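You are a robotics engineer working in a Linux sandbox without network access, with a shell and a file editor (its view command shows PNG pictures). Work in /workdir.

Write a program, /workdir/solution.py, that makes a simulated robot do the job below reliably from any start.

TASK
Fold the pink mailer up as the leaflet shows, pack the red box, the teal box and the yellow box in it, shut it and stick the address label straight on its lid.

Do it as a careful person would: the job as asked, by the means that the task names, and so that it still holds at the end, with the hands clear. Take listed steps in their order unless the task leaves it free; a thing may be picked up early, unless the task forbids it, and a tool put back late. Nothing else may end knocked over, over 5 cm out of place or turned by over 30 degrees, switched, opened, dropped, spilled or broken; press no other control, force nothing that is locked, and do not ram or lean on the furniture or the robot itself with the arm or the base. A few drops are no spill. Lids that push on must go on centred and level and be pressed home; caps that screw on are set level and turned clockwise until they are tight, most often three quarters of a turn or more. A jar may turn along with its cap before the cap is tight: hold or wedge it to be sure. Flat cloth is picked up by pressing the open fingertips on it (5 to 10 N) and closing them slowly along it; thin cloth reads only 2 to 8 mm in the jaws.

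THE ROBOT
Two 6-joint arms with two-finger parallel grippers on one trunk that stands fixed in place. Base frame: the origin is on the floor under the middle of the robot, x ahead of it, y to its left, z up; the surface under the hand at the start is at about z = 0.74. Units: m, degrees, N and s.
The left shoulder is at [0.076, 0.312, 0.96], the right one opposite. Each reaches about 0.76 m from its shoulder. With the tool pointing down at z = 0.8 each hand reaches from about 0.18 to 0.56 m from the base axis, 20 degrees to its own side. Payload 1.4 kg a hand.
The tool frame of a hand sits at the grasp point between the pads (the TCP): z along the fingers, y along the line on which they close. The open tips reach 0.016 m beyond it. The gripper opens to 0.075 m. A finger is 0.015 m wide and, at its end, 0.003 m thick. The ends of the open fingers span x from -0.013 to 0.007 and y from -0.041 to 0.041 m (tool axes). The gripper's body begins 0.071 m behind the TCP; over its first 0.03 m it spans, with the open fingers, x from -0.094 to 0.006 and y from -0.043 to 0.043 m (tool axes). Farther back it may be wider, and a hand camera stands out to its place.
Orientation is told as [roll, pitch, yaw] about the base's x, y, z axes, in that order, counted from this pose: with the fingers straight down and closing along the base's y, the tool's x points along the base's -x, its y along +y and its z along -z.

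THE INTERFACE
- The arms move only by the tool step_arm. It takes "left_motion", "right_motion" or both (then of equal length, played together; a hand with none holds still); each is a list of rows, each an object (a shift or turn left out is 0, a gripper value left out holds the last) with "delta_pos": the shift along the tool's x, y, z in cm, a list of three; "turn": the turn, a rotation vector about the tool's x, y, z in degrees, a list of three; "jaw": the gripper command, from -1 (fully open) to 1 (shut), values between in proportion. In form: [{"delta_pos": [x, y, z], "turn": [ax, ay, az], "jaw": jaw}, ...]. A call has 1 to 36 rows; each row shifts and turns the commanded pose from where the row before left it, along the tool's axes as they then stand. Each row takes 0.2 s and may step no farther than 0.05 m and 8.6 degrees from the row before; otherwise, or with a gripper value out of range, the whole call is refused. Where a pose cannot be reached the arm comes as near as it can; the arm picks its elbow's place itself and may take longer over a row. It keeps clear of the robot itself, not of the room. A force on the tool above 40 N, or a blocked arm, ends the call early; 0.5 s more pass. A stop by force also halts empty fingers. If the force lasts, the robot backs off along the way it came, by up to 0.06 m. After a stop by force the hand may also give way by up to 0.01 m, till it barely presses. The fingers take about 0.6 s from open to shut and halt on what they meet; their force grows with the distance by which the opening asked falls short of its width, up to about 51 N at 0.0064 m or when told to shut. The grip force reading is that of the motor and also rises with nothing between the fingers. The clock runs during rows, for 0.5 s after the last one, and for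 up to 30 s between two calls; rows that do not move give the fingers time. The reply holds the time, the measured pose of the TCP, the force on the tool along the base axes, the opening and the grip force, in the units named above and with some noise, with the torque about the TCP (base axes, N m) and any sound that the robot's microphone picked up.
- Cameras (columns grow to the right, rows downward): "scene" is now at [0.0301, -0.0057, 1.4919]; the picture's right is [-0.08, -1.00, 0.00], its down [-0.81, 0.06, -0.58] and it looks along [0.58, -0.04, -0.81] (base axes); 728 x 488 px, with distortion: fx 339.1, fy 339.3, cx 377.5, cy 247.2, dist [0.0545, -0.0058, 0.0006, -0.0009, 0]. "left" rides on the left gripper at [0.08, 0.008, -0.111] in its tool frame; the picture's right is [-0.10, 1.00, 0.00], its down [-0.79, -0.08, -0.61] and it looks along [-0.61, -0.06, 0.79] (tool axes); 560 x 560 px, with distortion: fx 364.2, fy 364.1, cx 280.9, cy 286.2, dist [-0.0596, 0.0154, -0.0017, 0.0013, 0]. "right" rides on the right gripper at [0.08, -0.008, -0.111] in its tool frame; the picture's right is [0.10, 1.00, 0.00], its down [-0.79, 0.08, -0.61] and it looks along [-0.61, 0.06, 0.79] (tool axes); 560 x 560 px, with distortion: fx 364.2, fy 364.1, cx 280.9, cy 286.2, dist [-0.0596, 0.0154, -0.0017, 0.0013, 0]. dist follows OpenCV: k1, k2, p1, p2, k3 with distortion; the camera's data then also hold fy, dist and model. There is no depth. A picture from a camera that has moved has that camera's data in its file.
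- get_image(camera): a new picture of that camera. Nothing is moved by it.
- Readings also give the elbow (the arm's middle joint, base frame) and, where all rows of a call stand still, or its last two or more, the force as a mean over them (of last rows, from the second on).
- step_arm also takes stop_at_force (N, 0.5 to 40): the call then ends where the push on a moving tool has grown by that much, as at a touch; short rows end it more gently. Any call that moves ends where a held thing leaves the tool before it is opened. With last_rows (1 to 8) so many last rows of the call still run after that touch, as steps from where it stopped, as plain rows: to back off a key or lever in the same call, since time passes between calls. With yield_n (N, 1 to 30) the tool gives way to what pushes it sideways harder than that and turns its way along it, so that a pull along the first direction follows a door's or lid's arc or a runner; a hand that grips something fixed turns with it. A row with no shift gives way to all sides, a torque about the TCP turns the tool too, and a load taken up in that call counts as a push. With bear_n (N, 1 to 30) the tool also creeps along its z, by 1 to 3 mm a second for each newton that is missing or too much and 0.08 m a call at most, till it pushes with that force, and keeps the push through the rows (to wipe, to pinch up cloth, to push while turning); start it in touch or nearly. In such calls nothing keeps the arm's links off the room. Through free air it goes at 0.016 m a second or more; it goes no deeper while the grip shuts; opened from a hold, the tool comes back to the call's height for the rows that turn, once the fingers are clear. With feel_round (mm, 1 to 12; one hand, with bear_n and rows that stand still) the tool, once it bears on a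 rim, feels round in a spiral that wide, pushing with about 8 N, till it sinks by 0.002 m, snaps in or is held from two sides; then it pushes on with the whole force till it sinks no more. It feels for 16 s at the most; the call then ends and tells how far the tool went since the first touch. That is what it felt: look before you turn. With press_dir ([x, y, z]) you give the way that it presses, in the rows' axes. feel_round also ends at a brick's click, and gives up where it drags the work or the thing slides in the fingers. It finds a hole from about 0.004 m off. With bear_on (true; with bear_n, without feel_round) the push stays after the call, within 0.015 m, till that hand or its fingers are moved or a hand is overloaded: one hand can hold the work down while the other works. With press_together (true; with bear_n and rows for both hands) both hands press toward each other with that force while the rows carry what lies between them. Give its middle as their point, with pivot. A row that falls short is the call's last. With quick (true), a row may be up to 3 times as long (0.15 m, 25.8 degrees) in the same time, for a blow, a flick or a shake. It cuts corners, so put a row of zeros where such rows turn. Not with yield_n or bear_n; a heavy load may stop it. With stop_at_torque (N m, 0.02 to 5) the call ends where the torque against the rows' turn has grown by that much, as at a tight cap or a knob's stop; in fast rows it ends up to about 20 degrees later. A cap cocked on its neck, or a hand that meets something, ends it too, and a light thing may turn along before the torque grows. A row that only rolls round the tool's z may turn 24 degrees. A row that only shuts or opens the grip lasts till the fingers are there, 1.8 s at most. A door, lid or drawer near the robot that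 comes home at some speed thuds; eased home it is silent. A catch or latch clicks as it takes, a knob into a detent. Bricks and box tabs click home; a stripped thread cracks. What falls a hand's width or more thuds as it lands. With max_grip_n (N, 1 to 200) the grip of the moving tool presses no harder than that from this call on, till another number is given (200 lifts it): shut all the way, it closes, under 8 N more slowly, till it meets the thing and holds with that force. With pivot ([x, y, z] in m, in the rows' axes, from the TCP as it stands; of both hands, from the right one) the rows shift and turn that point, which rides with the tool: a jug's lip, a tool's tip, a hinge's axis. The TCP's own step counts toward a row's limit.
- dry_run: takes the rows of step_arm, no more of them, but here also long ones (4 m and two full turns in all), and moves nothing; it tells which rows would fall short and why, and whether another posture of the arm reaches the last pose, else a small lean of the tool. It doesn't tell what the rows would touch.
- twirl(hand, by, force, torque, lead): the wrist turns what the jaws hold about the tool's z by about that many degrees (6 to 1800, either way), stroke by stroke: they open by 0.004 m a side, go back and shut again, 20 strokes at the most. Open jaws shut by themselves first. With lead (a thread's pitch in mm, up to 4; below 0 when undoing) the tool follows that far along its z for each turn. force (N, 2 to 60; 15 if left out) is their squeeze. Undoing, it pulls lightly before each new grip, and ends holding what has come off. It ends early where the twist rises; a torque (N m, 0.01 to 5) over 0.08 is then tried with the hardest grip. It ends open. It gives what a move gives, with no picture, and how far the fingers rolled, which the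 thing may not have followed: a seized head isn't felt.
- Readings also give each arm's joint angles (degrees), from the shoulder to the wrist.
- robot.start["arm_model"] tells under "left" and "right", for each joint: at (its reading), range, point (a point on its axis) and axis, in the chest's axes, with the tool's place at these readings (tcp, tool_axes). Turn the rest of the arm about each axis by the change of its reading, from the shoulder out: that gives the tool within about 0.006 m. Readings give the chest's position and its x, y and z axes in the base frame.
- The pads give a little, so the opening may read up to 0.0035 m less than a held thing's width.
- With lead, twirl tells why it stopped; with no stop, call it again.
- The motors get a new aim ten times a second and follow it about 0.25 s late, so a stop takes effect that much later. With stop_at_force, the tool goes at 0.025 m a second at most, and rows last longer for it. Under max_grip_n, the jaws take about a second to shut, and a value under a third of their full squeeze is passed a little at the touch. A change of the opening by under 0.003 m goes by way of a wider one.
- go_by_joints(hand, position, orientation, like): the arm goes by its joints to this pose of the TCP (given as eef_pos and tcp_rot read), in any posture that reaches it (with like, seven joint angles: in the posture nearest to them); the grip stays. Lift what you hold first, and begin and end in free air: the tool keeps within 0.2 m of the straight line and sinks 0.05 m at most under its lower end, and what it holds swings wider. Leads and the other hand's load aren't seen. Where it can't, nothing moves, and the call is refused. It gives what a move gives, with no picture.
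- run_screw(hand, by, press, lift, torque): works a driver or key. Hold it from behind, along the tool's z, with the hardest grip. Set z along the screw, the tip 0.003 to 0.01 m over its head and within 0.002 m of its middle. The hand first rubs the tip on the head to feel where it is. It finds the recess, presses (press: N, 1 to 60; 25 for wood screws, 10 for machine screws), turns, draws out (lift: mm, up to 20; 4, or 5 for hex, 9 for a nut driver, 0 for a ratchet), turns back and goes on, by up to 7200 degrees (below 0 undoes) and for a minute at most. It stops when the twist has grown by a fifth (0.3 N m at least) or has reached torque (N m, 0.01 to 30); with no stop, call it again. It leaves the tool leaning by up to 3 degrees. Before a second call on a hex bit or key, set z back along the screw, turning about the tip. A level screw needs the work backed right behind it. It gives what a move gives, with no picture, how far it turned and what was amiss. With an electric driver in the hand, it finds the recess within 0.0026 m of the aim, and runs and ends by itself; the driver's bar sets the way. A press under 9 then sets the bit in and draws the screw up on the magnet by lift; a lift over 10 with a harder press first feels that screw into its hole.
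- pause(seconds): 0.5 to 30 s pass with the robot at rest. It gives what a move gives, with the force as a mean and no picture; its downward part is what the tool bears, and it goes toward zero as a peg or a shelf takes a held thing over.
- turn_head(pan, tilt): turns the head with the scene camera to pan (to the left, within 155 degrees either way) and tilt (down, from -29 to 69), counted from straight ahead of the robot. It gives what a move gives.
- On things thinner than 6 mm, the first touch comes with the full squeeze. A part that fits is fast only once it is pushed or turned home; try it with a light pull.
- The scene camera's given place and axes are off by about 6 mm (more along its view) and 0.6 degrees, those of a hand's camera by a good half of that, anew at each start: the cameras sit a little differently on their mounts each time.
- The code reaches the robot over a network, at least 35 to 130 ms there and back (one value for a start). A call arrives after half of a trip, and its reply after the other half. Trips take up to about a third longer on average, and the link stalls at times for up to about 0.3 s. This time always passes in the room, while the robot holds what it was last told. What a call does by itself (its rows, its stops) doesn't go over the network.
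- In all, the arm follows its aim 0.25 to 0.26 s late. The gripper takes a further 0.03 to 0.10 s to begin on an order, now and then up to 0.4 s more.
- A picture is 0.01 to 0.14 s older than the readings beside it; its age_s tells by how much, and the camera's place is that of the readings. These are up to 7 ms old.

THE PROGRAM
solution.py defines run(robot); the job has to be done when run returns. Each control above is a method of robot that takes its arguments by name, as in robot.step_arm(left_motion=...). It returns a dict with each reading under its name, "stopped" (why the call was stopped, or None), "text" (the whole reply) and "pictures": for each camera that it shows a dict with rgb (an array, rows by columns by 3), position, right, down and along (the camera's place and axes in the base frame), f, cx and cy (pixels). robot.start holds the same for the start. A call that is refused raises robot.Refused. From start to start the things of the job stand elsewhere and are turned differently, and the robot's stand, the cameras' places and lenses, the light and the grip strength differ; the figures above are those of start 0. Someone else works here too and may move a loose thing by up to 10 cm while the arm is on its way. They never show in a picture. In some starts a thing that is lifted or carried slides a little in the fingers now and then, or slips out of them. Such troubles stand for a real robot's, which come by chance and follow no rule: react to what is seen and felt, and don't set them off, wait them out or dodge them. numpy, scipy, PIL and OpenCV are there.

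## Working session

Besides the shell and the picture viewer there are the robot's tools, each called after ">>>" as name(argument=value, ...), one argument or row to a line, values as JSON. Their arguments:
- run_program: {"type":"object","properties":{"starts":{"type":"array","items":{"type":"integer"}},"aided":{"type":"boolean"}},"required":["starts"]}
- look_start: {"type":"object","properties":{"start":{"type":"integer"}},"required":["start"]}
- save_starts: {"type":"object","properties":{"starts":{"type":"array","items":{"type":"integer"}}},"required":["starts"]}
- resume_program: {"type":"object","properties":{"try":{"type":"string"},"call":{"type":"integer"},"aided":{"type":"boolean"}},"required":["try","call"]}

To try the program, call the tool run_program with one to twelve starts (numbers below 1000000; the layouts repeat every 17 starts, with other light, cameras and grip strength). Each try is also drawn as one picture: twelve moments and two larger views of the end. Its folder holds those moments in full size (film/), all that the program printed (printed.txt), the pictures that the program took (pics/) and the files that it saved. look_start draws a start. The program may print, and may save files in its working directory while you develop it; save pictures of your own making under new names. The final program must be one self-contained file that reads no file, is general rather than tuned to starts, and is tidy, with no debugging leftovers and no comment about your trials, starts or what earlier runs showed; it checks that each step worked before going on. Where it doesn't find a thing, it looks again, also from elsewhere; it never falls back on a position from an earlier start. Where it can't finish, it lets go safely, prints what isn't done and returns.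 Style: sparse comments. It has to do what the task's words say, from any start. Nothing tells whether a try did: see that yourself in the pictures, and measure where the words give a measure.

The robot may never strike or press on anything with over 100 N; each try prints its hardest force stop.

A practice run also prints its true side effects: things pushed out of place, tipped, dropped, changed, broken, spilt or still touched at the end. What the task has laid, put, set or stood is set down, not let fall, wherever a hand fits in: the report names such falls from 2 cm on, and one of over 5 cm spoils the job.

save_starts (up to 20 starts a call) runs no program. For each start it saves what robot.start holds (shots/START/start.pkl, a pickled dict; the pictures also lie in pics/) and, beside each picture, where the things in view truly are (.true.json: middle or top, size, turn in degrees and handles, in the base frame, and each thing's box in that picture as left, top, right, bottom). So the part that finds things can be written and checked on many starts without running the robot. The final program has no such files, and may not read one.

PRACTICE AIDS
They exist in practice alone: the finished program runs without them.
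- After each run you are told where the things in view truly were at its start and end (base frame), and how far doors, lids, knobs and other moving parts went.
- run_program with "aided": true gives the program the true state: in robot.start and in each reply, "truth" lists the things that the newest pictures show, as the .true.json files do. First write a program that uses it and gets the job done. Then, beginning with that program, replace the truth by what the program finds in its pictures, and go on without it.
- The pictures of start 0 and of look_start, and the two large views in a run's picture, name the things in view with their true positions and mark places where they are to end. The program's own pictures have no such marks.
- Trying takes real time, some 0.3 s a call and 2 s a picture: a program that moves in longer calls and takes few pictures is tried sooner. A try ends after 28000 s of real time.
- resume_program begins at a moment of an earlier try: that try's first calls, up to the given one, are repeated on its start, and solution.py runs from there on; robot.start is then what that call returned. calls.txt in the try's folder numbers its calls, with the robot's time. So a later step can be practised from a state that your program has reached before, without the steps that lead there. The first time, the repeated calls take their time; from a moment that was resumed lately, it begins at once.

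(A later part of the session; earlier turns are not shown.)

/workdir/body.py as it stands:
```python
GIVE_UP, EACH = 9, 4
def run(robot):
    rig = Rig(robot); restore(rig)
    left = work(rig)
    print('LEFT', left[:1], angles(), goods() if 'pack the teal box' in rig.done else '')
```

```bash
cd /workdir && wc -l src/*.py body.py dbg.py && cat src/k_shut.py
```

```text
   181 src/a_kin.py
    82 src/b_model.py
   174 src/c_vis.py
   200 src/d_rig.py
    75 src/e_cal.py
   251 src/f_plan.py
   238 src/g_move.py
   184 src/h_fold.py
   177 src/i_side.py
   209 src/j_pack.py
   108 src/k_shut.py
   143 src/l_label.py
    59 src/m_run.py
     7 body.py
    67 dbg.py
  2155 total


def at_lid(v, r, n, opening, slope=93):
    """A hand that straddles the open lid from the side, its front finger n mm before the lid."""
    Q = turn(Y, 90 - slope)
    return (*[58, 0, 62] + Q @ [opening * 500 - n, v, r], Q @ tool(-90, 0, 55), opening)


WING = [(165, 75, -20, 0.03), (120, 60, -15, 0.03), (118, 60, 15, 0.05), (106, 60, 36, 0.06), (88, 60, 44, 0.052), (68, 60, 40, 0.043), (55, 60, 30, 0.033)]


def wing_job(rig, side):
    slope = min(93, rig.mailer['back'] + rig.mailer['lid'])
    return side_job(rig, side, [at_lid(*p, slope) for p in WING[:2]] + [at_lid(*p) for p in WING[2:]])


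def wing(rig, side):
    """Pushes a wing over and squeezes it flat on the lid, from where it springs back to a right angle."""
    work, hold = arrange(rig, wing_job(rig, side), wing_job(rig, -side))
    m, name = work.frame, SIDES[side] + 'wing'
    take(hold)
    m.reach(work.points[0])
    check(m)
    rig.expect({name: 85, 'lid': 92 - rig.mailer['back']}, {name: 45}, {name: 0})
    m.go(work.points[1], speed=0.08, free=True)
    for p in pushing(work.points[2:], 0.7):
        m.go(p, speed=0.06, tag='wing')
    m.go((*at_lid(55, 60, 0, SHUT), FREE), speed=0.06, wait=3, tag='flat')
    m.go(at_lid(55, 60, 30, 0.06), at_lid(120, 65, 35, 0.07), at_lid(175, 80, 35, 0.07), speed=0.06, tag='off')
    let_go(hold)
    overlook(rig)
    return rig.mailer[name] > 72


def on_lid(open_by, r, flap=0, d=0):
    """A point r mm along the lid and d mm on along its flap."""
    x, _, z = arc(r, open_by) + arc(d, open_by - flap)
    return 55 - x, 0, 63 + z


def fork(tilt, back=0, push=FREE):
    """One fingertip behind the back wall, the other above the lid, which is then about 12 degrees less open than the tilt."""
    x, _, z = arc(37.5, tilt)
    return 58 + back - x, 0, 45 + z, (-90, tilt, 0), OPEN, push


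def cam(x, z, ahead=0, nod=40):
    """Both open fingers, the edges on their heel's side upright."""
    return x, 0, z, (0, 0, 0, nod), 0.07, (ahead, 0, 0)


LOWER = [(*on_lid(deg, r), (-90, lean, 0)) for deg, r, lean in (
    (97, 150, 50), (85, 150, 50), (71, 150, 48), (57, 140, 42), (45, 115, 35), (33, 95, 28), (20, 85, 20), (6, 85, 15))]
CREASE = [cam(-125, 125), cam(-100, 100), cam(-98, 62), cam(-94, 43, 0.7), cam(-79, 30, 2), cam(-104, 27)]
EDGE = [(cam(x, z, ahead), tilt) for x, z, ahead, tilt in ((-125, 58, 0, 25), (-110, 58, 0.7, 26), (-96, 58, 2, 34), (-72, 63, 2.8, 46), (-50, 72, 3, 51))]
CLOSED = {'back': 90.5, 'lid': 90.5, 'flap': 88, 'Lwing': 90, 'Rwing': 90}


def shut_job(rig):
    behind = (*on_lid(max(110, 198 - rig.mailer['back'] - rig.mailer['lid']), 150), LOWER[0][3], SHUT)
    return [ways(rig, [(0, 0, 0)], CREASE + [p for p, _ in EDGE])[::2], ways(rig, [(0, 0, 0)], [behind, *LOWER, fork(60, 20), fork(30)], alone=len(LOWER) + 1)]


def shut(rig):
    if not covered(rig):
        with suppress(Trouble):
            arrange(rig, label_job(rig), shut_job(rig))
    work, hold = arrange(rig, shut_job(rig), label_job(rig))
    m, back = work.frame, hold.frame
    back.reach(hold.points[0])
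    check(back)
    back.go(*LOWER, speed=0.08, tag='lower')
    back.go(LOWER[-3], (20, 0, 160, (-90, 45, 0)), free=True, tag='off')
    rig.mailer.update(lid=133 - rig.mailer['back'])
    rig.loose.update(['lid', 'flap'])
    m.reach(CREASE[0])
    sight(m)
    back.go(fork(60, 20), free=True)
    sight(back)
    back.go(fork(56, 2), fork(40), fork(25, 0, (0, 0, -1)), speed=0.06, tag='fork')
    for p in CREASE[1:]:
        m.go(p, speed=0.08, tag='crease')
    m.go(cam(-125, 35), EDGE[0][0], free=True, tag='away')
    for p, tilt in EDGE[1:]:
        rig.move({m.arm: m.path([p]), back.arm: back.path([fork(tilt, 0, (-p[5][0], 0, -0.5))])}, speed=0.06, tag='edge')
        note('      back', back.tip(), back.local(back.arm.aim()[0]))
    rig.view(m.arm)
    for tilt, force in ((40, 2), (30, 3), (30, 5), (30, 7), (30, 9)):
        back.go(fork(tilt, 0, (-1.5, 0, -force)), speed=0.06, tag='down')
        p, R = back.arm.pose()
        height = max(back.local(p + R @ Y * s * OPEN / 2)[2] for s in (1, -1))
        note('      front', m.tip(), height)
        if height < 91:
            break
    rig.view(m.arm)
    rig.move({m.arm: m.path([cam(-95, 78)]), back.arm: back.path([fork(28, 2, (0, 0, -2))])}, speed=0.06, tag='out')
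    back.go(fork(14, 3, (0, 0, -6)), speed=0.06, tag='home')
    back.go(fork(20, 5), (40, 0, 130), speed=0.06, tag='off')
    rig.fix({**CLOSED, 'lid': 48, 'flap': 58})
    m.go(CREASE[0], free=True)
    fit = peek(m, [{'lid': CLOSED['lid'], 'flap': CLOSED['flap']}, {'lid': 70, 'flap': 70}, {'lid': 48, 'flap': 58}])
    closed = fit and fit.state['lid'] > 84
    if closed:
        rig.fix(CLOSED)
    else:
        rig.expect({'lid': 48, 'flap': 58}, {'lid': CLOSED['lid'], 'flap': CLOSED['flap']})
    overlook(rig)
    return closed
```

```bash
cd /workdir && cat src/l_label.py src/m_run.py body.py dbg.py
```

```text
FEEDER, SPOT = 75, -22
LABEL = np.array([0.04, 0.025, 0])
BORDERS = [(np.linspace(a, b, 14) * LABEL, n) for a, b, n in (
    ((1, -0.8, 0), (1, 0.8, 0), X), ((-0.9, 1, 0), (0.9, 1, 0), Y), ((-0.9, -1, 0), (0.9, -1, 0), -Y), ((-1, -0.8, 0), (-1, 0.8, 0), -X))]


def see_label(view, near, reach, swing, height, slope=0):
    """The place of the label, within `reach` and `swing` of a place, or None."""
    light = cv2.morphologyEx(view.log[..., 1], cv2.MORPH_CLOSE, np.ones((3, 3), np.uint8))

    def pixels(P, places):
        return view.project(spread(P @ turn(Y, slope).T + (TABLE + height / 1000) * Z, places)[0])

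    def contrast(places, d):
        uv = pixels(np.vstack([P + s * d * n for s in (-1, 1) for P, n in BORDERS]), places)
        (inner, outer), seen = view.sample(light, uv).reshape(-1, 2, 4, 14).swapaxes(0, 1), view.open_at(uv).reshape(-1, 2, 4, 14).all(1)
        return (np.minimum(inner - outer, 1) * seen).sum(-1) / np.maximum(seen.sum(-1), 5)
    offs = np.arange(-reach, reach + 0.001, 0.005)
    places = near + corners(offs, offs, (0,))
    places = places[view.sample(light, pixels(corners((-0.02, 0.02), (-0.015, 0.015), (0,)), places)).max(1) > view.white[1] - 0.6]
    if not len(places):
        return None
    scores = {a: contrast(places + a * Z, 0.005)[:, :3].min(1) for a in range(-swing, swing + 1, 8)}
    a = max(scores, key=lambda a: scores[a].max())
    place = places[scores[a].argmax()] + a * Z
    for d in (0.004, 0.0025, 0.0015, 0.001):
        tries = place + corners(*np.outer([d, d, 1300 * d], np.linspace(-1, 1, 9)))
        score = contrast(tries, d).sum(1)
        place = np.average(tries, 0, np.exp(30 * (score - score.max())))
    note('   label', place * [1000, 1000, 1], contrast(place[None], 0.003)[0] * 10)
    return dict(zip('xya', place)) if contrast(place[None], 0.003)[0, :3].min() > 0.2 else None


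def by_end(x, z, slope, opening, back=0):
    """Fingers above and below the label, pointing along it and downward by `slope`."""
    dx, _, dz = arc(back, slope)
    return x - dx, 0, z + dz, (-90, slope - 90, 0), opening


def label_grip(rig, label, nods):
    """The way to the label's end with the least slope that leaves the arm room."""
    grips = [Way(Frame(rig, rig.right, thing=label, nod=nod),
                 [by_end(-26, FEEDER + 2, slope, 0.036, 45), by_end(-26, FEEDER + 2, slope, 0.036), by_end(-26, FEEDER + 70, slope, SHUT)])
             for nod in nods for slope in range(20, 53, 4)]
    return max(grips, key=lambda way: min(way.margin(place_of(label)[None], 2)[0], 7 if len(nods) == 1 else 5))


def find_label(rig):
    return find(rig, rig.right, lambda view: see_label(view, np.array([0.42, -0.38, 0]), 0.27, 64, FEEDER), 'label')


def plan_label(rig):
    rig.label_nod = label_grip(rig, find_label(rig), (0, -10, -20, 15)).frame.nod
    return True


def take_label(rig):
    """Grips the end that juts out from the feeder, and peels the label off."""
    arm, label = rig.right, find_label(rig)
    Frame(rig, arm, thing=label).reach((-35, 0, FEEDER + 50, (0, 0, 0, 18), OPEN))
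    label = see_label(rig.view(arm), place_of(label), 0.03, 16, FEEDER)
    if not label:
        raise Trouble('the label is not where it was seen')
    grip = label_grip(rig, label, [rig.label_nod])
    m, (before, at, up) = grip.frame, grip.points
    note('   slope', 90 + at[3][1])
    m.reach(before)
    m.go(at, speed=0.05, free=True)
    m.go((*at[:4], SHUT), wait=3)
    m.go(up, speed=0.04, free=True, tag='peeled')
    arm.load = 0.07


HOVER = by_end(-23, LID + 32, 12, SHUT)


def dab(u, heading, lean=15):
    hand = heading, lean, 0
    return [(u, 0, LID + 7, hand, SHUT, FREE), (u, 0, LID - 1, None, None, (0, 0, -5)), (u, 0, LID - 1), (u, 0, LID + 7, None, None, FREE)]


def label_job(rig):
    return [[Way(Frame(rig, rig.right, 0, SPOT, nod=rig.label_nod), [HOVER, by_end(-25, LID + 5, 18, SHUT), by_end(-80, LID + 9, 18, SHUT)])],
            [way for heading in (-90, -125) for way in ways(
                rig, [(0, SPOT, 0)], [dab(-40, heading)[0], (80, 0, LID + 55, (heading, 30, 0), SHUT), dab(0, heading, 30)[0]], [rig.left], 1)]]


def line_up(rig, m):
    """Holds the label over its place, and gives the frame in which the hand must go down to lay it there."""
    goal = np.array([*m.pose()[0][:2], rig.mailer['a']])
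    lay = Frame(rig, m.arm, thing=dict(zip('xya', goal)), nod=m.nod)
    for _ in range(3):
        lay.go(HOVER, speed=0.05, free=True)
        held = see_label(rig.view(), goal, 0.025, 16, lay.tip()[2] - 8, 17)
        note(goods())
        if not held:
            m.arm.load = 0
            raise Trouble('the label is not in the hand')
        off = place_of(held) - goal
        note('   off', off * [1000, 1000, 1])
        lay.thing = dict(zip('xya', place_of(lay.thing) - off))
        if norm(off * [1000, 1000, 2]) < 4.5:
            break
    return lay


def stick_label(rig):
    """One hand lays the label on the lid, the other pins it and then presses it down from its middle outwards."""
    work, press = arrange(rig, label_job(rig), least=-3 if rig.right.load else 1)
    m, p, beside = work.frame, press.frame, press.points[1]
    heading = beside[3][0]
    if not m.arm.load:
        take_label(rig)
        look(rig)
    m.reach(by_end(-23, LID + 55, 12, SHUT))
    verify(rig)
    lay = line_up(rig, m)
    p.reach(beside)
    sight(p)
    lay.go(HOVER, by_end(-23, LID + 18, 14, SHUT), by_end(-24, LID + 6, 18, SHUT), speed=0.04, tag='lay')
    note(goods())
    p.go((20, 0, LID + 25), dab(20, heading, 30)[0], free=True)
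    for u in (20, 10):
        p.go(*dab(u, heading, 30), speed=0.05)
    p.go(*dab(0, heading, 30)[:3], speed=0.05, tag='dab')
    lay.go(by_end(-24, LID + 10, 18, 0.01), by_end(-24, LID + 10, 18, 0.01), by_end(-70, LID + 10, 18, 0.01), speed=0.03, tag='out')
    m.arm.load = 0
    lay.go(by_end(-130, LID + 50, 25, 0.01))
    p.go(dab(0, heading, 30)[3], dab(0, heading)[0], speed=0.05, free=True)
    note(TRUTH.get('address label'), goods())
    for u in (*range(2, 40, 5), *range(-2, -40, -5)):
        p.go(*dab(u, heading)[:3], speed=0.05, tag='dab')
        p.go(dab(u, heading)[3], speed=0.05)
    p.go(beside, free=True)
    note(TRUTH.get('address label'), goods())
    rig.view(p.arm)
    stuck = see_label(overlook(rig), np.array([*m.pose()[0][:2], rig.mailer['a']]), 0.025, 16, LID)
    if stuck: note('   stuck', m.local(np.array([stuck['x'], stuck['y'], TABLE])), stuck['a'] - rig.mailer['a'], goods())
    if not stuck or abs(stuck['a'] - rig.mailer['a']) > 6:
        raise Hopeless('the label does not lie straight on the lid')
    return True


def prepare(rig):
    rig.call('turn_head', pan=0, tilt=60)
    park(rig, *rig.arms)
    find_blank(rig)
    return True


def tune(rig, side):
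    before = place_of(rig.mailer)
    calibrate(rig, rig.left if side > 0 else rig.right)
    overlook(rig)
    return apart(place_of(rig.mailer), before) < 0.003


STEPS = [('find the mailer', prepare), ('calibrate the left arm', tune, 1), ('calibrate the right arm', tune, -1),
         ('draw the mailer clear', work_free), ('raise the front wall', front_wall, 96), ('fold the back wall', back_wall), ('crease the front wall', front_wall, 146),
         ('fold the left ears in', ears, 1), ('fold the right ears in', ears, -1),
         ('roll the right wall', side_wall, -1), ('roll the left wall', side_wall, 1),
         *[(f'pack the {name} box', pack, name) for name in GOODS],
         ('fold the left wing', wing, 1), ('fold the right wing', wing, -1), ('find the label', plan_label), ('shut the lid', shut), ('stick the label on', stick_label)]


def attempt(rig, act, args):
    """Does a step once; after trouble, the hands draw back and the mailer is looked over."""
    try:
        return act(rig, *args)
    except Hopeless:
        raise
    except Exception as trouble:
        note('TROUBLE', trouble if isinstance(trouble, Trouble) else __import__('traceback').format_exc()[-700:], mtruth(), angles())
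        withdraw(rig)
        if act is not prepare:
            with suppress(Stop):
                overlook(rig)


def work(rig):
    again = 0
    for k, (name, act, *args) in enumerate(STEPS):
        if name in rig.done: continue
        try:
            for rig.tries in range(7):
                note('--', name, rig.tries or '')
                if attempt(rig, act, args):
                    break
                again += 1
                mark(rig, name + ' (not yet)')
                if again > GIVE_UP or rig.tries >= EACH: raise Hopeless('given up')
            else:
                raise Hopeless('it failed again and again')
        except Hopeless as trouble:
            note('TROUBLE hopeless', trouble, mtruth(), angles())
            withdraw(rig)
            return [step[0] for step in STEPS[k:]]
        rig.done.add(name)
        mark(rig, name)
    return []
GIVE_UP, EACH = 9, 4
def run(robot):
    rig = Rig(robot); restore(rig)
    left = work(rig)
    print('LEFT', left[:1], angles(), goods() if 'pack the teal box' in rig.done else '')




import pickle, sys
np.set_printoptions(precision=1, suppress=True, linewidth=250)
TRUTH = {}
SAVED, WAS = {}, {}
LAST = [None]
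def fmt(x):
    if isinstance(x, (float, np.floating)): return f'{x:.2f}'.rstrip('0').rstrip('.')
    if isinstance(x, np.ndarray): return '[' + ' '.join(f'{v:.1f}'.replace('-0.0', '0').replace('.0', '') for v in x.ravel()) + ']'
    return str(x)
def note(*a):
    with open('log.txt', 'a') as f: print(*map(fmt, a), file=f)
def short(n): return 'LID' if n == 'lid' else ''.join(w[0] for w in (n[0] + ' ' + n[1:] if n[0] in 'LR' else n).split()).upper()
def angles(): return ' '.join(f"{short(n)}{t['now']:.0f}{'' if t['fresh'] else '?'}" for n, t in sorted(TRUTH.items()) if 'now' in t and abs(t['now']) > 1.5 and t['fresh'] and (short(n) in ('LID', 'TF', 'BW') or abs(t['now'] - 90) > 2.6))
def mtruth():
    m = TRUTH.get('pink mailer')
    return '' if m is None else f"M{m['centre'][0]*1000:.0f},{m['centre'][1]*1000:.0f},{wrap(m['yaw']+90):.0f}" + (f"/{m['tilt']:.0f}" if m['tilt'] > 0.5 else '')
def goods():
    m = TRUTH.get('pink mailer')
    if not m: return ''
    Q = turn(Z, m['yaw'] + 90)
    if not m['fresh'] and TRUTH.get('lid', {}).get('now', 0) > 85: m = dict(m, centre=TRUTH['lid']['centre'])
    return ' '.join(f"{n[0]}{fmt(((np.array(t['centre']) - [*m['centre'][:2], TABLE]) @ Q * 1000).round())}{wrap(t['yaw'] - m['yaw']):.0f}/{t['tilt']:.0f}{'' if t['fresh'] else '?'}" for n in ('teal box', 'yellow box', 'red box', 'address label') for t in [TRUTH.get(n)] if t)
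_call, _move = Rig.call, Rig.move
def call(self, name, **args):
    r = _call(self, name, **args); self.calls = getattr(self, 'calls', 0) + 1; self.clock = r.get('clock', getattr(self, 'clock', 0))
    LAST[0] = r
    for t in TRUTH.values(): t['fresh'] = False
    for t in r.get('truth', []):
        if 'centre' not in t: continue
        was = WAS.setdefault(t['name'], t['centre'])
        if 'mailer' not in t['name'] and norm(np.subtract(was, t['centre'])) > (0.04 if 'cloth' in t['name'] else 0.004) and not (t['name'].split()[0] in GOODS and 'box' in t['name'] and (self.left.load or t['centre'][2] > 0.765 or norm(np.subtract(t['centre'][:2], place_of(self.mailer)[:2])) < 0.15)) and not ('address' in t['name'] and 'shut the lid' in self.done):
            note('   ** moved', t['name'], np.subtract(t['centre'], was) * 1000); WAS[t['name']] = t['centre']
    for t in r.get('truth', []): TRUTH[t['name'].replace('pink mailer ', '')] = dict(t, fresh=True)
    known = ('clock', 'left_', 'right_', 'chest', 'head pan', 'left joints allow', 'right joints allow', 'stops so far')
    x = [l[:170] for l in r.get('text', '').split('\n') if not l.startswith(known)]
    if name == 'step_arm' and x: note('   >>', x)
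    return r
def move(self, paths, speed=0.15, spin=30, tag=None, **k):
    for arm, path in paths.items():
        arm.point = k.get('point', TIP)
        m = min(arm.room(p + R @ (TIP - arm.point), R) for p, R, *_ in arm.steps(path, speed, spin))
        if m < 1: note('!! room', arm.name, round(m), tag)
    ok = _move(self, paths, speed, spin, **k)
    if tag:
        f = Frame(self, None); A = f.pose()[1]
        note(f'{tag:8s}', *[x for arm in list(paths)[:1] for x in (arm.name[0], 'c', f.local(arm.aim()[0]).round(), 'd', ((arm.pose()[0] - arm.aim()[0]) @ A * 1000).round(), 'w', round(arm.width * 1000, 1), 'F', (arm.force @ A).round())], '|', mtruth(), angles())
    return ok
_view = Rig.view
def view(self, arm=None):
    v = _view(self, arm); self.nview = getattr(self, 'nview', 0) + 1
    d = {k: x for k, x in v.__dict__.items() if k not in ('rgb', 'log', 'red', 'hidden')}
    d.update(rgb=cv2.imencode('.png', v.rgb)[1], hidden=cv2.imencode('.png', v.hidden)[1], state=dict(self.mailer), truth=dict(TRUTH), cam=arm.name if arm else 'scene', hands=[(a.pose(), a.width) for a in self.arms])
    pickle.dump(d, open(f'v{self.nview:03d}.pkl', 'wb')); return v
Rig.call, Rig.move, Rig.view = call, move, view
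def mark(rig, name):
    SAVED[rig.clock] = pickle.dumps((name, {k: v.__dict__ if k == 'table' else v for k, v in rig.__dict__.items() if k not in ('robot', 'arms', 'left', 'right')}, [a.__dict__ for a in rig.arms]))
    pickle.dump(SAVED, open('state.pkl', 'wb')); note(f'== {name}: call {rig.calls} t {rig.clock} view {rig.nview}', mtruth(), angles(), goods() if 'pack the teal box' in rig.done else '')
def restore(rig):
    if 'STATE' not in globals(): return None
    st = pickle.loads(STATE); k = min(st, key=lambda t: abs(t - rig.robot.start['clock']))
    if rig.robot.start['clock'] < 0.5: return None
    assert abs(k - rig.robot.start['clock']) < 0.7, (list(st), rig.robot.start['clock'])
    name, d, arms = pickle.loads(st[k]); rig.__dict__.update(d); rig.table = Table.__new__(Table); rig.table.__dict__.update(d['table']); SAVED.update({t: v for t, v in st.items() if t <= k})
    for a, x in zip(rig.arms, arms): a.lost = False; a.__dict__.update(x)
    note('resumed after', name); return name
```

```bash
cd /workdir && cat src/d_rig.py src/f_plan.py
```

```text
OPEN, SHUT = 0.075, 0.0


class Arm:
    """Turns true poses of a point of the hand into rows, allowing for the arm's errors and its joints' friction."""

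    def __init__(self, name, reply):
        self.name, self.side = name, 1 if name == 'left' else -1
        self.error, self.lag, self.bias, self.point = np.zeros(20), LAG.copy(), np.zeros(6), TIP
        self.read(reply)
        self.opening, self.load = self.width, 0
        self.sync()

    def read(self, reply):
        self.raw = np.array(reply[self.name + '_eef_pos']), Rot.from_euler('xyz', reply[self.name + '_tcp_rot'], degrees=True).as_matrix() @ DOWN
        self.q = solve(self.side, *self.raw)[0]
        self.joints, self.width = list(reply[self.name + '_joint angles']), reply[self.name + '_grip_width']
        self.force = np.array(reply[self.name + '_wrist_force'])

    def sync(self):
        """After a stop the commanded pose is not known, and is inferred from where the arm rests."""
        self.want, self.lead, self.push, self.lost = self.q, np.zeros(6), np.zeros(3), True
        self.sent = chain(self.side, self.q - self.bias)[:2]

    def pose(self, q=None):
        p, R = true_pose(self.side, self.q if q is None else q, self.error)
        return p + R @ self.point, R

    def aim(self):
        return self.pose(self.want)

    def room(self, tip, R):
        """Degrees (or mm of stretch) by which the arm stays within its range at these poses of its tip."""
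        q, stretch = solve(self.side, tip - R @ TIP - self.error[6:9], R)
        q = q - self.error[:6]
        return np.minimum(np.minimum(q - LOW, HIGH - q).min(-1), stretch + 5)

    def steps(self, path, speed, spin):
        """path: (place, axes, opening, push in N), None for what stays; gives the same for each row."""
        last, out = (*self.aim(), self.opening, self.push), []
        for point in path:
            p0, R0, w0, f0 = last
            p, R, w, f = last = [old if new is None else new for old, new in zip_longest(last, point)]
            by = turn_of(R0.T @ R)
            n = int(max(1, np.ceil(max(norm(p - p0) / speed, norm(by) / spin, norm((f - f0) * [4, 4, 1]) / 50) / 0.2 - 1e-3)))
            out += [(p0 + (p - p0) * k, R0 @ turn(by, k), w0 + (w - w0) * k, f0 + (f - f0) * k) for k in np.arange(1, n + 1) / n]
        return out

    def give(self, q, push):
        if not push.any():
            return 0
        lever = np.array([self.pose(q + d)[0] for d in 0.1 * np.eye(6)]) - self.pose(q)[0]
        return np.degrees(lever / np.radians(0.1) @ push / STIFF)

    def row(self, p, R, opening, push):
        q = np.clip(true_joints(self.side, p - R @ self.point, R, self.error), LOW + 1, HIGH - 1)
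        self.lead = np.clip(self.lead + (q - self.want) / 0.1, -1, 1)
        self.want, self.opening, self.push = q, opening, push
        p, R, _ = chain(self.side, np.clip(q + self.give(q, push) + self.lead * self.lag - self.bias, LOW + 0.5, HIGH - 0.5))
        p0, R0 = self.sent
        shift, by = R0.T @ (p - p0), turn_of(R0.T @ R)
        k = 1 / max(1, norm(shift) / 0.0495, norm(by) / 8.5)
        self.sent = p0 + R0 @ shift * k, R0 @ turn(by, k)
        return {'delta_pos': (shift * k * 100).tolist(), 'turn': (by * k).tolist(), 'jaw': float(np.clip(1 - 2 * opening / OPEN, -1, 1))}

    def parts(self):
        p, R = true_pose(self.side, self.q, self.error)
        j = chain(self.side, self.q)[2]
        return [P @ R.T + p for P in hand_parts(self.width)] + [rod(j[2], j[3], 0.045), rod(j[1] + 0.05 * Z, j[2], 0.042), rod(j[0], j[1], 0.055)]

    def camera(self, q, mount, error):
        p, R = true_pose(self.side, q, error)
        return p + R @ (mount[0] + error[14:17]), R @ turn(error[17:]) @ mount[1]


class Rig:
    def __init__(self, robot):
        self.robot = robot
        self.left, self.right = self.arms = Arm('left', robot.start), Arm('right', robot.start)
        self.scene_error = np.zeros(6)
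        self.mailer = {**dict.fromkeys(NAMES[1:], 0), 'x': 0.4, 'y': -0.1, 'a': 0.0}
        self.table = Table(0.19, [])
        self.clicks, self.whites = 0, {}
        self.loose, self.shapes, self.done, self.carried, self.label_nod = set(), [], set(), None, 0
        self.tries, self.chance = 0, np.random.RandomState(0)

    def whim(self, *shape):
        """Noise for choices, so that a step that has failed is done otherwise the next time."""
        return self.chance.uniform(0, 2 * self.tries, shape)

    def expect(self, *shapes):
        """The angles that some creases may have when the mailer is next looked over, the likeliest first."""
        self.shapes = shapes
        self.loose.update(*shapes)

    def fix(self, angles):
        self.mailer.update(angles)
        self.loose -= set(angles)

    def call(self, name, **args):
        reply = getattr(self.robot, name)(**args)
        for arm in self.arms if name != 'get_image' else ():
            arm.read(reply)
        self.clicks += sum(line.count('click') for line in reply['text'].split('\n') if line.startswith('heard'))
        return reply

    def other(self, arm):
        return self.left if arm is self.right else self.right

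    def move(self, paths, speed=0.15, spin=30, wait=0, free=False, point=TIP, **options):
        """paths: arm -> path. With free, the hands end touching nothing, and a lasting error is learnt."""
        for arm in paths:
            arm.point = point
        steps = {arm: arm.steps(path, speed, spin) for arm, path in paths.items()}
        count = max(map(len, steps.values())) + wait
        first = 0
        while first < count:
            rows = {arm.name + '_motion': [arm.row(*s[min(k, len(s) - 1)]) for k in range(first, min(first + 36, count))] for arm, s in steps.items()}
            reply = self.call('step_arm', **rows, **options)
            why, text = reply['stopped'] or '', reply['text']
            short = {name: float(by) for name, by in re.findall(r'(\w+) hand out of reach.*?short by ([\d.]+)', text)}
            allowed = 0 if 'would meet' in text else 0.012
            cut = [arm for arm in self.arms if why and (arm in steps or f'({arm.name} hand)' in text) or short.get(arm.name, -1) >= allowed]
            for arm in self.arms:
                arm.lost |= arm.name in short
            for arm in cut:
                arm.sync()
            if cut and 'left the tool' not in why:
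                raise Stop(why or 'a pose was out of reach')
            first += max(1, int(re.search(r'in row (\d+)|$', text)[1] or 1)) if cut else 36
        for arm in steps if free else ():
            miss = arm.pose()[0] - arm.aim()[0]
            if norm(miss) > 0.008: note('   miss', arm.name, miss * 1000, arm.force)
            if norm(miss) > 0.012 and arm.force @ miss > 9 * norm(miss) and not arm.lost:
                raise Stop('the hand met something')
            if arm.lost:
                self.anchor(arm)
            else:
                arm.bias = np.clip(arm.bias + 0.2 * (arm.q - arm.want), -1, 1)

    def anchor(self, arm):
        """Rows are relative, so after a stop the commanded pose is set anew, to where the arm is."""
        arm.want, arm.sent = arm.q, chain(arm.side, arm.q + arm.lead * arm.lag - arm.bias)[:2]
        p, R = arm.sent
        with suppress(self.robot.Refused):
            self.call('go_by_joints', hand=arm.name, position=p.tolist(), orientation=Rot.from_matrix(R @ DOWN.T).as_euler('xyz', degrees=True).tolist(), like=arm.joints)
            arm.lost = False

    def view(self, arm=None):
        name = arm.name if arm else 'scene'
        view = View(self.call('get_image', camera=name)['pictures'][name])
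        if arm:
            p, R = arm.raw
            view.mount = R.T @ (view.p - p), R.T @ view.R
            view.p, view.R = arm.camera(arm.q, view.mount, arm.error)
            view.pivot = arm.pose()[0] - view.p
            view.hide(arm.parts()[:7] + self.other(arm).parts())
        else:
            view.p, view.R = view.moved(self.scene_error)
            view.hide(self.left.parts() + self.right.parts())
        view.white = self.whites.get(name)
        return view


class Frame:
    """One hand at a point of the mailer, or of another thing. Places are in mm; x is turned by `way`, y is mirrored if `flip` is -1."""

    def __init__(self, rig, arm, u=0, v=0, way=0, flip=1, thing=None, nod=0):
        self.rig, self.arm, self.flip, self.thing, self.nod = rig, arm, flip, thing, nod
        self.at, self.way = np.array([u, v, 0]) / 1000, turn(Z, way)
        self.mirror = np.array([1, flip, 1])

    def pose(self, m=None):
        m = m or self.thing or self.rig.mailer
        Q = turn(Z, m['a'])
        return np.array([m['x'], m['y'], TABLE + m.get('z', 0)]) + Q @ self.at, Q @ self.way

    def path(self, points, m=None):
        """points: (x, y, z[, hand, as axes or as for tool()[, opening[, push]]]), None for what stays."""
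        origin, axes = self.pose(m)
        out = []
        for x, y, z, hand, opening, push in ((*p, None, None, None)[:6] for p in points):
            R = None if hand is None else axes @ (axes_of(hand) * np.outer(self.mirror, self.mirror)) @ turn(Y, -self.nod)
            out.append((origin + axes @ (self.mirror * [x, y, z]) / 1000, R, opening, push and axes @ (self.mirror * push)))
        return out

    def local(self, p):
        origin, axes = self.pose()
        return (p - origin) @ axes * self.mirror * 1000

    def tip(self):
        return self.local(self.arm.pose()[0])

    def go(self, *points, **options):
        return self.rig.move({self.arm: self.path(points)}, **options)

    def reach(self, point):
        travel(self.rig, {self.arm: self.path([point])[0]})


class Table:
    """What stands round the mailer: the table's near edge, and the distance to low, middling and tall things."""

    def __init__(self, near, things):
        self.near = near
        things = [*things, (0.125, GRID[..., 0] < 0.17)]
        self.maps = [(height, cv2.distanceTransform((~mask).astype(np.uint8), cv2.DIST_L2, 5) * CELL) for height, mask in things]

    def clearance(self, P, skip=0):
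        i, j = (np.clip((P[..., k] - GRID[0, 0, k]) / CELL + 0.5, 0, GRID.shape[k] - 1).astype(int) for k in (0, 1))
        z = P[..., 2] - TABLE
        return np.min([np.maximum(away[i, j], z - height) for height, away in self.maps[skip:]], 0)


def morph(mask, how, size):
    return cv2.morphologyEx(mask.astype(np.uint8), how, np.ones((size, size), np.uint8)) > 0


def survey(view, state):
    """Coloured things are low, dark ones middling (the label juts out from one), and printed ones at the back tall."""
    uv = view.project(GRID)
    mailer = morph(view.fill(outlines(state)), cv2.MORPH_DILATE, 13).astype(np.uint8)
    seen = view.open_at(uv) & (view.sample(mailer, uv) == 0)
    colour = cv2.GaussianBlur(view.sample(view.log, uv), (0, 0), 0.7) - table_colour(view)
    r, g, b = np.moveaxis(colour, -1, 0)
    x = GRID[..., 0]
    strip = (x[:, 0] > 0.15) & (x[:, 0] < 0.33), abs(GRID[0, :, 1] + 0.1) < 0.3
    step = np.where(seen[2:] & seen[:-2], g[2:] - g[:-2], 0)[strip[0][1:-1]][:, strip[1]]
    edges = np.flatnonzero((step > 0.15).mean(1) > 0.2)
    near = x[strip[0], 0][edges.max()] if len(edges) else 0.19
    seen &= x > near + 0.012
    low = morph(seen & ((np.ptp(colour, axis=-1) > 0.24) | (r + b - 2 * g > 0.13) & (g < -0.5)), cv2.MORPH_OPEN, 3)
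    low = morph(low, cv2.MORPH_CLOSE, 7)
    dark = morph(seen & (g < -0.62) & ~low, cv2.MORPH_OPEN, 5)
    lines = view.sample(cv2.morphologyEx(view.log[..., 1], cv2.MORPH_BLACKHAT, np.ones((5, 5), np.uint8)), uv) > 0.07
    lines = morph(lines & seen & (x > 0.6) & ~morph(low | dark, cv2.MORPH_DILATE, 9), cv2.MORPH_CLOSE, 15)
    return Table(near, [(0.04, low), (0.08, dark | np.roll(dark, -6, 0)), (0.3, morph(lines, cv2.MORPH_OPEN, 3))])


LATTICE = np.arange(0.26, 0.55, 0.015), np.arange(-0.36, 0.17, 0.02), np.arange(-180, 180, 10)
PLACES = corners(*LATTICE)
BENCH = (abs(PLACES - [0.38, -0.1, 0]) < [0.095, 0.225, 125]).all(1)


def place_of(state):
    return np.array([state['x'], state['y'], state['a']])


def spread(P, places):
    """Points of the mailer's frame at each of the places (x, y, a)."""
    Q = Rot.from_euler('z', places[:, 2:], degrees=True).as_matrix()
    return P @ Q.transpose(0, 2, 1) + (places * [1, 1, 0])[:, None], Q


def apart(a, b):
    """How far places lie from each other, a degree counting for 2 mm."""
    return np.hypot(norm((a - b)[..., :2]), wrap((a - b)[..., 2]) / 500)


def standing(rig, places):
    """The mm to spare round the mailer at these places, and a measure of how crowded it is there."""
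    gaps = rig.table.clearance(spread(rim({**rig.mailer, **HOME})[0][::3], places)[0]) * 1000
    ledge = (spread(corners((-0.056, 0.056), (-0.09, 0.09), (0,)), places)[0][..., 0].min(1) - rig.table.near + 0.01) * 1000
    return np.minimum(gaps.min(1), ledge), (np.maximum(1 - gaps / 32, 0) ** 3).sum(1) * 4 + np.maximum(5 - ledge, 0) / 3


def leeway(rig, arm, tips, axes, skip=0):
    """The margin of poses of a hand to the arm's limits, the robot's trunk and the things on the table; 10 is ample."""
    margin = arm.room(tips, axes)
    ok = margin > 0
    C, tips = balls(arm.side, tips[ok], axes[ok]), tips[ok]
    ledge = np.where(tips[:, 2] < TABLE + 0.003, tips[:, 0] - rig.table.near - 0.02, 1)
    free = np.min([(rig.table.clearance(C, skip) - RADII).min(-1), off_trunk(C) - 0.008, ledge], 0)
    margin[ok] = np.minimum(margin[ok], 700 * free)
    return margin


class Way:
    """A path for one hand. Along its first `alone` points the other hand is not near; `berth` is extra room to that hand."""

    def __init__(self, frame, points, alone=0, berth=0):
        self.frame, self.points, self.arm, self.alone, self.berth = frame, points, frame.arm, alone, berth
        self.tips, self.axes = [], []
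        for p, R, *_ in frame.path(points, HOME):
            self.tips.append(p)
            self.axes.append(self.axes[-1] if R is None else R)
        self.tips, self.axes = np.array(self.tips), np.array(self.axes)
        self.wrists = (self.tips - self.axes @ (WRIST + TIP))[alone:]

    def poses(self, places, which=slice(None)):
        tips, Q = spread(self.tips[which], places)
        return tips, Q[:, None] @ self.axes[which]

    def margin(self, places, skip=0):
        margin = self.arm.room(*self.poses(places)).min(1)
        ok = margin > 0
        if ok.any():
            margin[ok] = leeway(self.frame.rig, self.arm, *self.poses(places[ok]), skip).min(1)
        return margin


FACES = [ConvexHull(P).equations for P in hand_parts(0)]


def keeps_off(way, k, state, names):
    """Whether the hand at a point of its way keeps off these panels."""
    P = (surface({**state, **HOME}, names) - way.tips[k]) @ way.axes[k] + TIP
    return min((P @ faces[:, :3].T + faces[:, 3]).max(1).min() for faces in FACES) > 0.005


def spares(way):
    state = {**way.frame.rig.mailer, 'front': 90}
    return keeps_off(way, 1, state, [name for name in NAMES[2:] if 'front' not in name or state[name] > 20])


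def grasps(m, hands, places, after=lambda point: []):
    """For each hand, the way to the first of the places (v, z) on the front wall where it fits."""
    slant = np.cos(np.radians(np.clip(m.rig.mailer['front'] - 20 * m.rig.tries, 40, 90)))
    options = [[Way(m, [(-58 - 34 * slant, v, 100, hand, 0.048 + 0.025 * slant), (-58, v, z, hand), *after((-58, v, z, hand))]) for v, z in places] for hand in hands]
    return [way for ways in options for way in islice(filter(spares, ways), 1)]


def margins(job, places):
    """job: ways for the working hand, then (if any) for the holding hand. Gives the margin of each pair at each place."""
    work = np.array([way.margin(places) for way in job[0]]).T[:, :, None]
    if len(job) == 1:
        return work
    score = np.minimum(work, np.array([way.margin(places) for way in job[1]]).T[:, None])
    left = unit(90 - places[:, 2])
    for (i, a), (j, b) in product(enumerate(job[0]), enumerate(job[1])):
        spans = a.wrists[:, None] - b.wrists
        crossed = (left @ spans.reshape(-1, 3).T * a.arm.side).min(1) + 0.05
        score[:, i, j] = np.minimum(score[:, i, j], crossed * 500) if a.arm is not b.arm else -99
        ok = score[:, i, j] > 0
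        if ok.any():
            nearest = np.unravel_index(np.argsort(norm(spans), None)[:8:2], spans.shape[:2])
            A, B = (balls(way.arm.side, *way.poses(places[ok], k + way.alone)) for way, k in zip((a, b), nearest))
            score[ok, i, j] = np.minimum(score[ok, i, j], (between(A, B, -3).min(1) - 0.015 - b.berth) * 800)
    return score


def slides(rig, toll):
    """For each of the places, how hard it is to slide the mailer there, and the place before it on the way."""
    index = np.arange(len(PLACES)).reshape([len(axis) for axis in LATTICE])
    a, b = np.hstack([[index.ravel(), np.roll(index, step, (0, 1, 2)).ravel()] for step in product((-1, 0, 1), repeat=3) if any(step)])
    length = apart(PLACES[a], PLACES[b])
    graph = coo_matrix((length * (toll[a] + toll[b]) / 2 + 1000 * (length > 0.05), (a, b)))
    return dijkstra(graph, indices=apart(PLACES, place_of(rig.mailer)).argmin(), return_predecessors=True)


def best_path(rig, jobs, spots):
    """Places from here to one that suits the first job and, as far as may be, those after it, and that is easy to get to."""
    spare, crowding = standing(rig, PLACES)
    P = spread(spots, PLACES)[0]
    far = np.array([(norm((P - shoulder(side))[..., :2]) + (P[..., 0] < 0.27)).min(1) for side in SIDES])
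    awkward = far.max(0) > 0.52 if len(spots) > 1 else (far.min(0) > 0.47) | (abs(PLACES[:, 2]) > 130)
    cost, before = slides(rig, 1 + crowding + 6 * awkward)
    k = np.flatnonzero(BENCH & (spare > -2))
    if not len(k):
        raise Trouble('there is no room to work on the mailer')
    merit = lambda places: np.minimum(margins(jobs[0], places).max((1, 2)), standing(rig, places)[0] / 2 + 3)
    margin = merit(PLACES[k])
    ok = margin >= min(margin.max() - 2, 4)
    k, score = k[ok], np.interp(margin[ok], [0, 7, 14], [0, 16, 22])
    for job in jobs[1:]:
        score = score + 0.5 * np.clip(margins(job, PLACES[k]).max((1, 2)), 0, 10)
    nodes = [k[np.argmax(score + 0.1 * np.minimum(spare[k], 25) - 22 * cost[k] + rig.whim(len(k)))]]
    while before[nodes[-1]] >= 0:
        nodes.append(before[nodes[-1]])
    path = np.array([place_of(rig.mailer), *PLACES[nodes[-2::-1] or nodes]])
    nearby = path[-1] + corners((0, -0.007, 0.007), (0, -0.009, 0.009), (0, -4, 4))
    path[-1] = nearby[np.argmax(np.minimum(merit(nearby), 10))]
    path[:, 2] = np.unwrap(path[:, 2], period=360)
    for _ in range(2):
        path[1:-1] = (path[:-2] + 2 * path[1:-1] + path[2:]) / 4
    s = np.r_[0, np.cumsum(apart(path[1:], path[:-1]) + 1e-6)]
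    return np.array([np.interp(np.linspace(0, s[-1], 25), s, column) for column in path.T]).T


def route(rig, arm, goal, R, width):
    """The shortest of some paths for the tip that keeps the hand clear of the mailer, the things and the other hand."""
    other = rig.other(arm)
    arm.point = other.point = TIP
    start, R0 = arm.aim()
    card, by = cKDTree(surface(rig.mailer)), turn_of(R0.T @ R)
    rolls = solve(arm.side, np.array([start, goal]), np.array([R0, R]))[0][:, 5]
    if abs(by[2] + arm.side * (rolls[1] - rolls[0])) > 180:
        by = by * (1 - 360 / norm(by))
    radii = RADII + np.r_[np.zeros(len(RADII) - 3), width / 2, width / 2, max(width / 2, arm.load + 0.005)]
    others = balls(other.side, *other.aim())
    middle = np.array([rig.mailer['x'], rig.mailer['y'], TABLE])
    up = lambda p, z: np.array([*p[:2], max(p[2], TABLE + z)])
    vias = [([], 0)] + [([up(start, z), up(goal, z)], lean) for z, lean in ((0.09, 0), (0.15, 0), (0.2, 0), (0.2, 25), (0.27, 0), (0.25, 30), (0.28, 50))]
    for via in (middle + r * unit(a) + z * Z for a in range(0, 360, 30) for r, z in ((0.14, 0.12), (0.23, 0.15))):
        vias += [([via], 0), ([up(start, 0.11), via, up(goal, 0.11)], 0)]
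    across = unit(bearing((start + goal) / 2 - shoulder(arm.side)) - 90)

    def poses(t, s, points, lean):
        tilt = np.interp(t, s, np.r_[0, [lean] * (len(s) - 2), 0])
        turns = [Rot.from_rotvec(v, degrees=True).as_matrix() for v in (tilt[:, None] * across, t[:, None] / s[-1] * by)]
        return np.array([np.interp(t, s, p) for p in points.T]).T, turns[0] @ R0 @ turns[1]
    best = (np.inf,)
    for via, lean in vias:
        points = np.array([start, *via, goal])
        s = np.r_[0, np.cumsum(norm(np.diff(points, axis=0)) + 1e-4)]
        if s[-1] > best[0]:
            continue
        t = np.linspace(0, s[-1], 30)
        tips, axes = poses(t, s, points, lean)
        C = balls(arm.side, tips, axes)
        free = (np.min([card.query(C)[0], rig.table.clearance(C), C[..., 2] - TABLE], 0) - radii).min(1)
        free = np.min([free, between(C, others) - 0.025, off_trunk(C)], 0)
        need = np.minimum(0.025, np.minimum(free[0] + 0.25 * t, free[-1] + 0.25 * t[::-1]))
        cost = s[-1] + 40 * (need - free).max() + 0.05 * max(0, 3 - arm.room(tips, axes)[1:-1].min()) + lean / 300
        if cost < best[0]:
            best = (cost, s, points, lean); lack = (need - free).max(); k = (need - free).argmax(); F = np.array([card.query(C[k])[0], rig.table.clearance(C[k]), C[k, :, 2] - TABLE]) - radii; dbg = (k, len(via), np.array(np.unravel_index(F.argmin(), F.shape)), F.min() * 1000, free[k] * 1000, free[0] * 1000, free[-1] * 1000)
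    s = best[1]
    if lack > 0.01: note('!! route', arm.name, *dbg, lack * 1000)
    return list(zip(*poses(np.union1d(s[1:], [s[-1] / 2] if norm(by) > 150 else []), *best[1:])))


def travel(rig, goals):
    """goals: arm -> (place of the tip, axes, opening), the last two None if they stay."""
    paths = {}
    for arm, (p, R, opening, *_) in goals.items():
        opening = arm.opening if opening is None else opening
        first, *rest = route(rig, arm, p, arm.aim()[1] if R is None else R, max(opening, arm.width))
        paths[arm] = [(*first, opening, 0 * Z), *rest]
    rig.move(paths, speed=0.2, spin=38, free=True)


def park(rig, *arms):
    homes = {rig.left: (np.array([0.23, 0.33, 0.96]), tool(0), None), rig.right: (np.array([0.2, -0.47, 0.96]), tool(-25), None)}
    goals = {arm: homes[arm] for arm in arms if norm(arm.aim()[0] - homes[arm][0]) > 0.02}
    if goals:
        travel(rig, goals)


def withdraw(rig):
    """Lets go of the card and draws both hands back from where they are."""
    for arm in rig.arms:
        p, R = arm.pose()
        loose = (p, R, None if arm.load else min(arm.width + 0.012, OPEN), 0 * Z)
        if p[2] < TABLE + 0.2:
            with suppress(Stop):
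                rig.move({arm: [loose, loose, loose, (p - 0.04 * R @ Z + 0.04 * Z,)]}, speed=0.06, free=True, max_grip_n=200)
    for arm in rig.arms * 2:
        with suppress(Stop):
            park(rig, arm)
```

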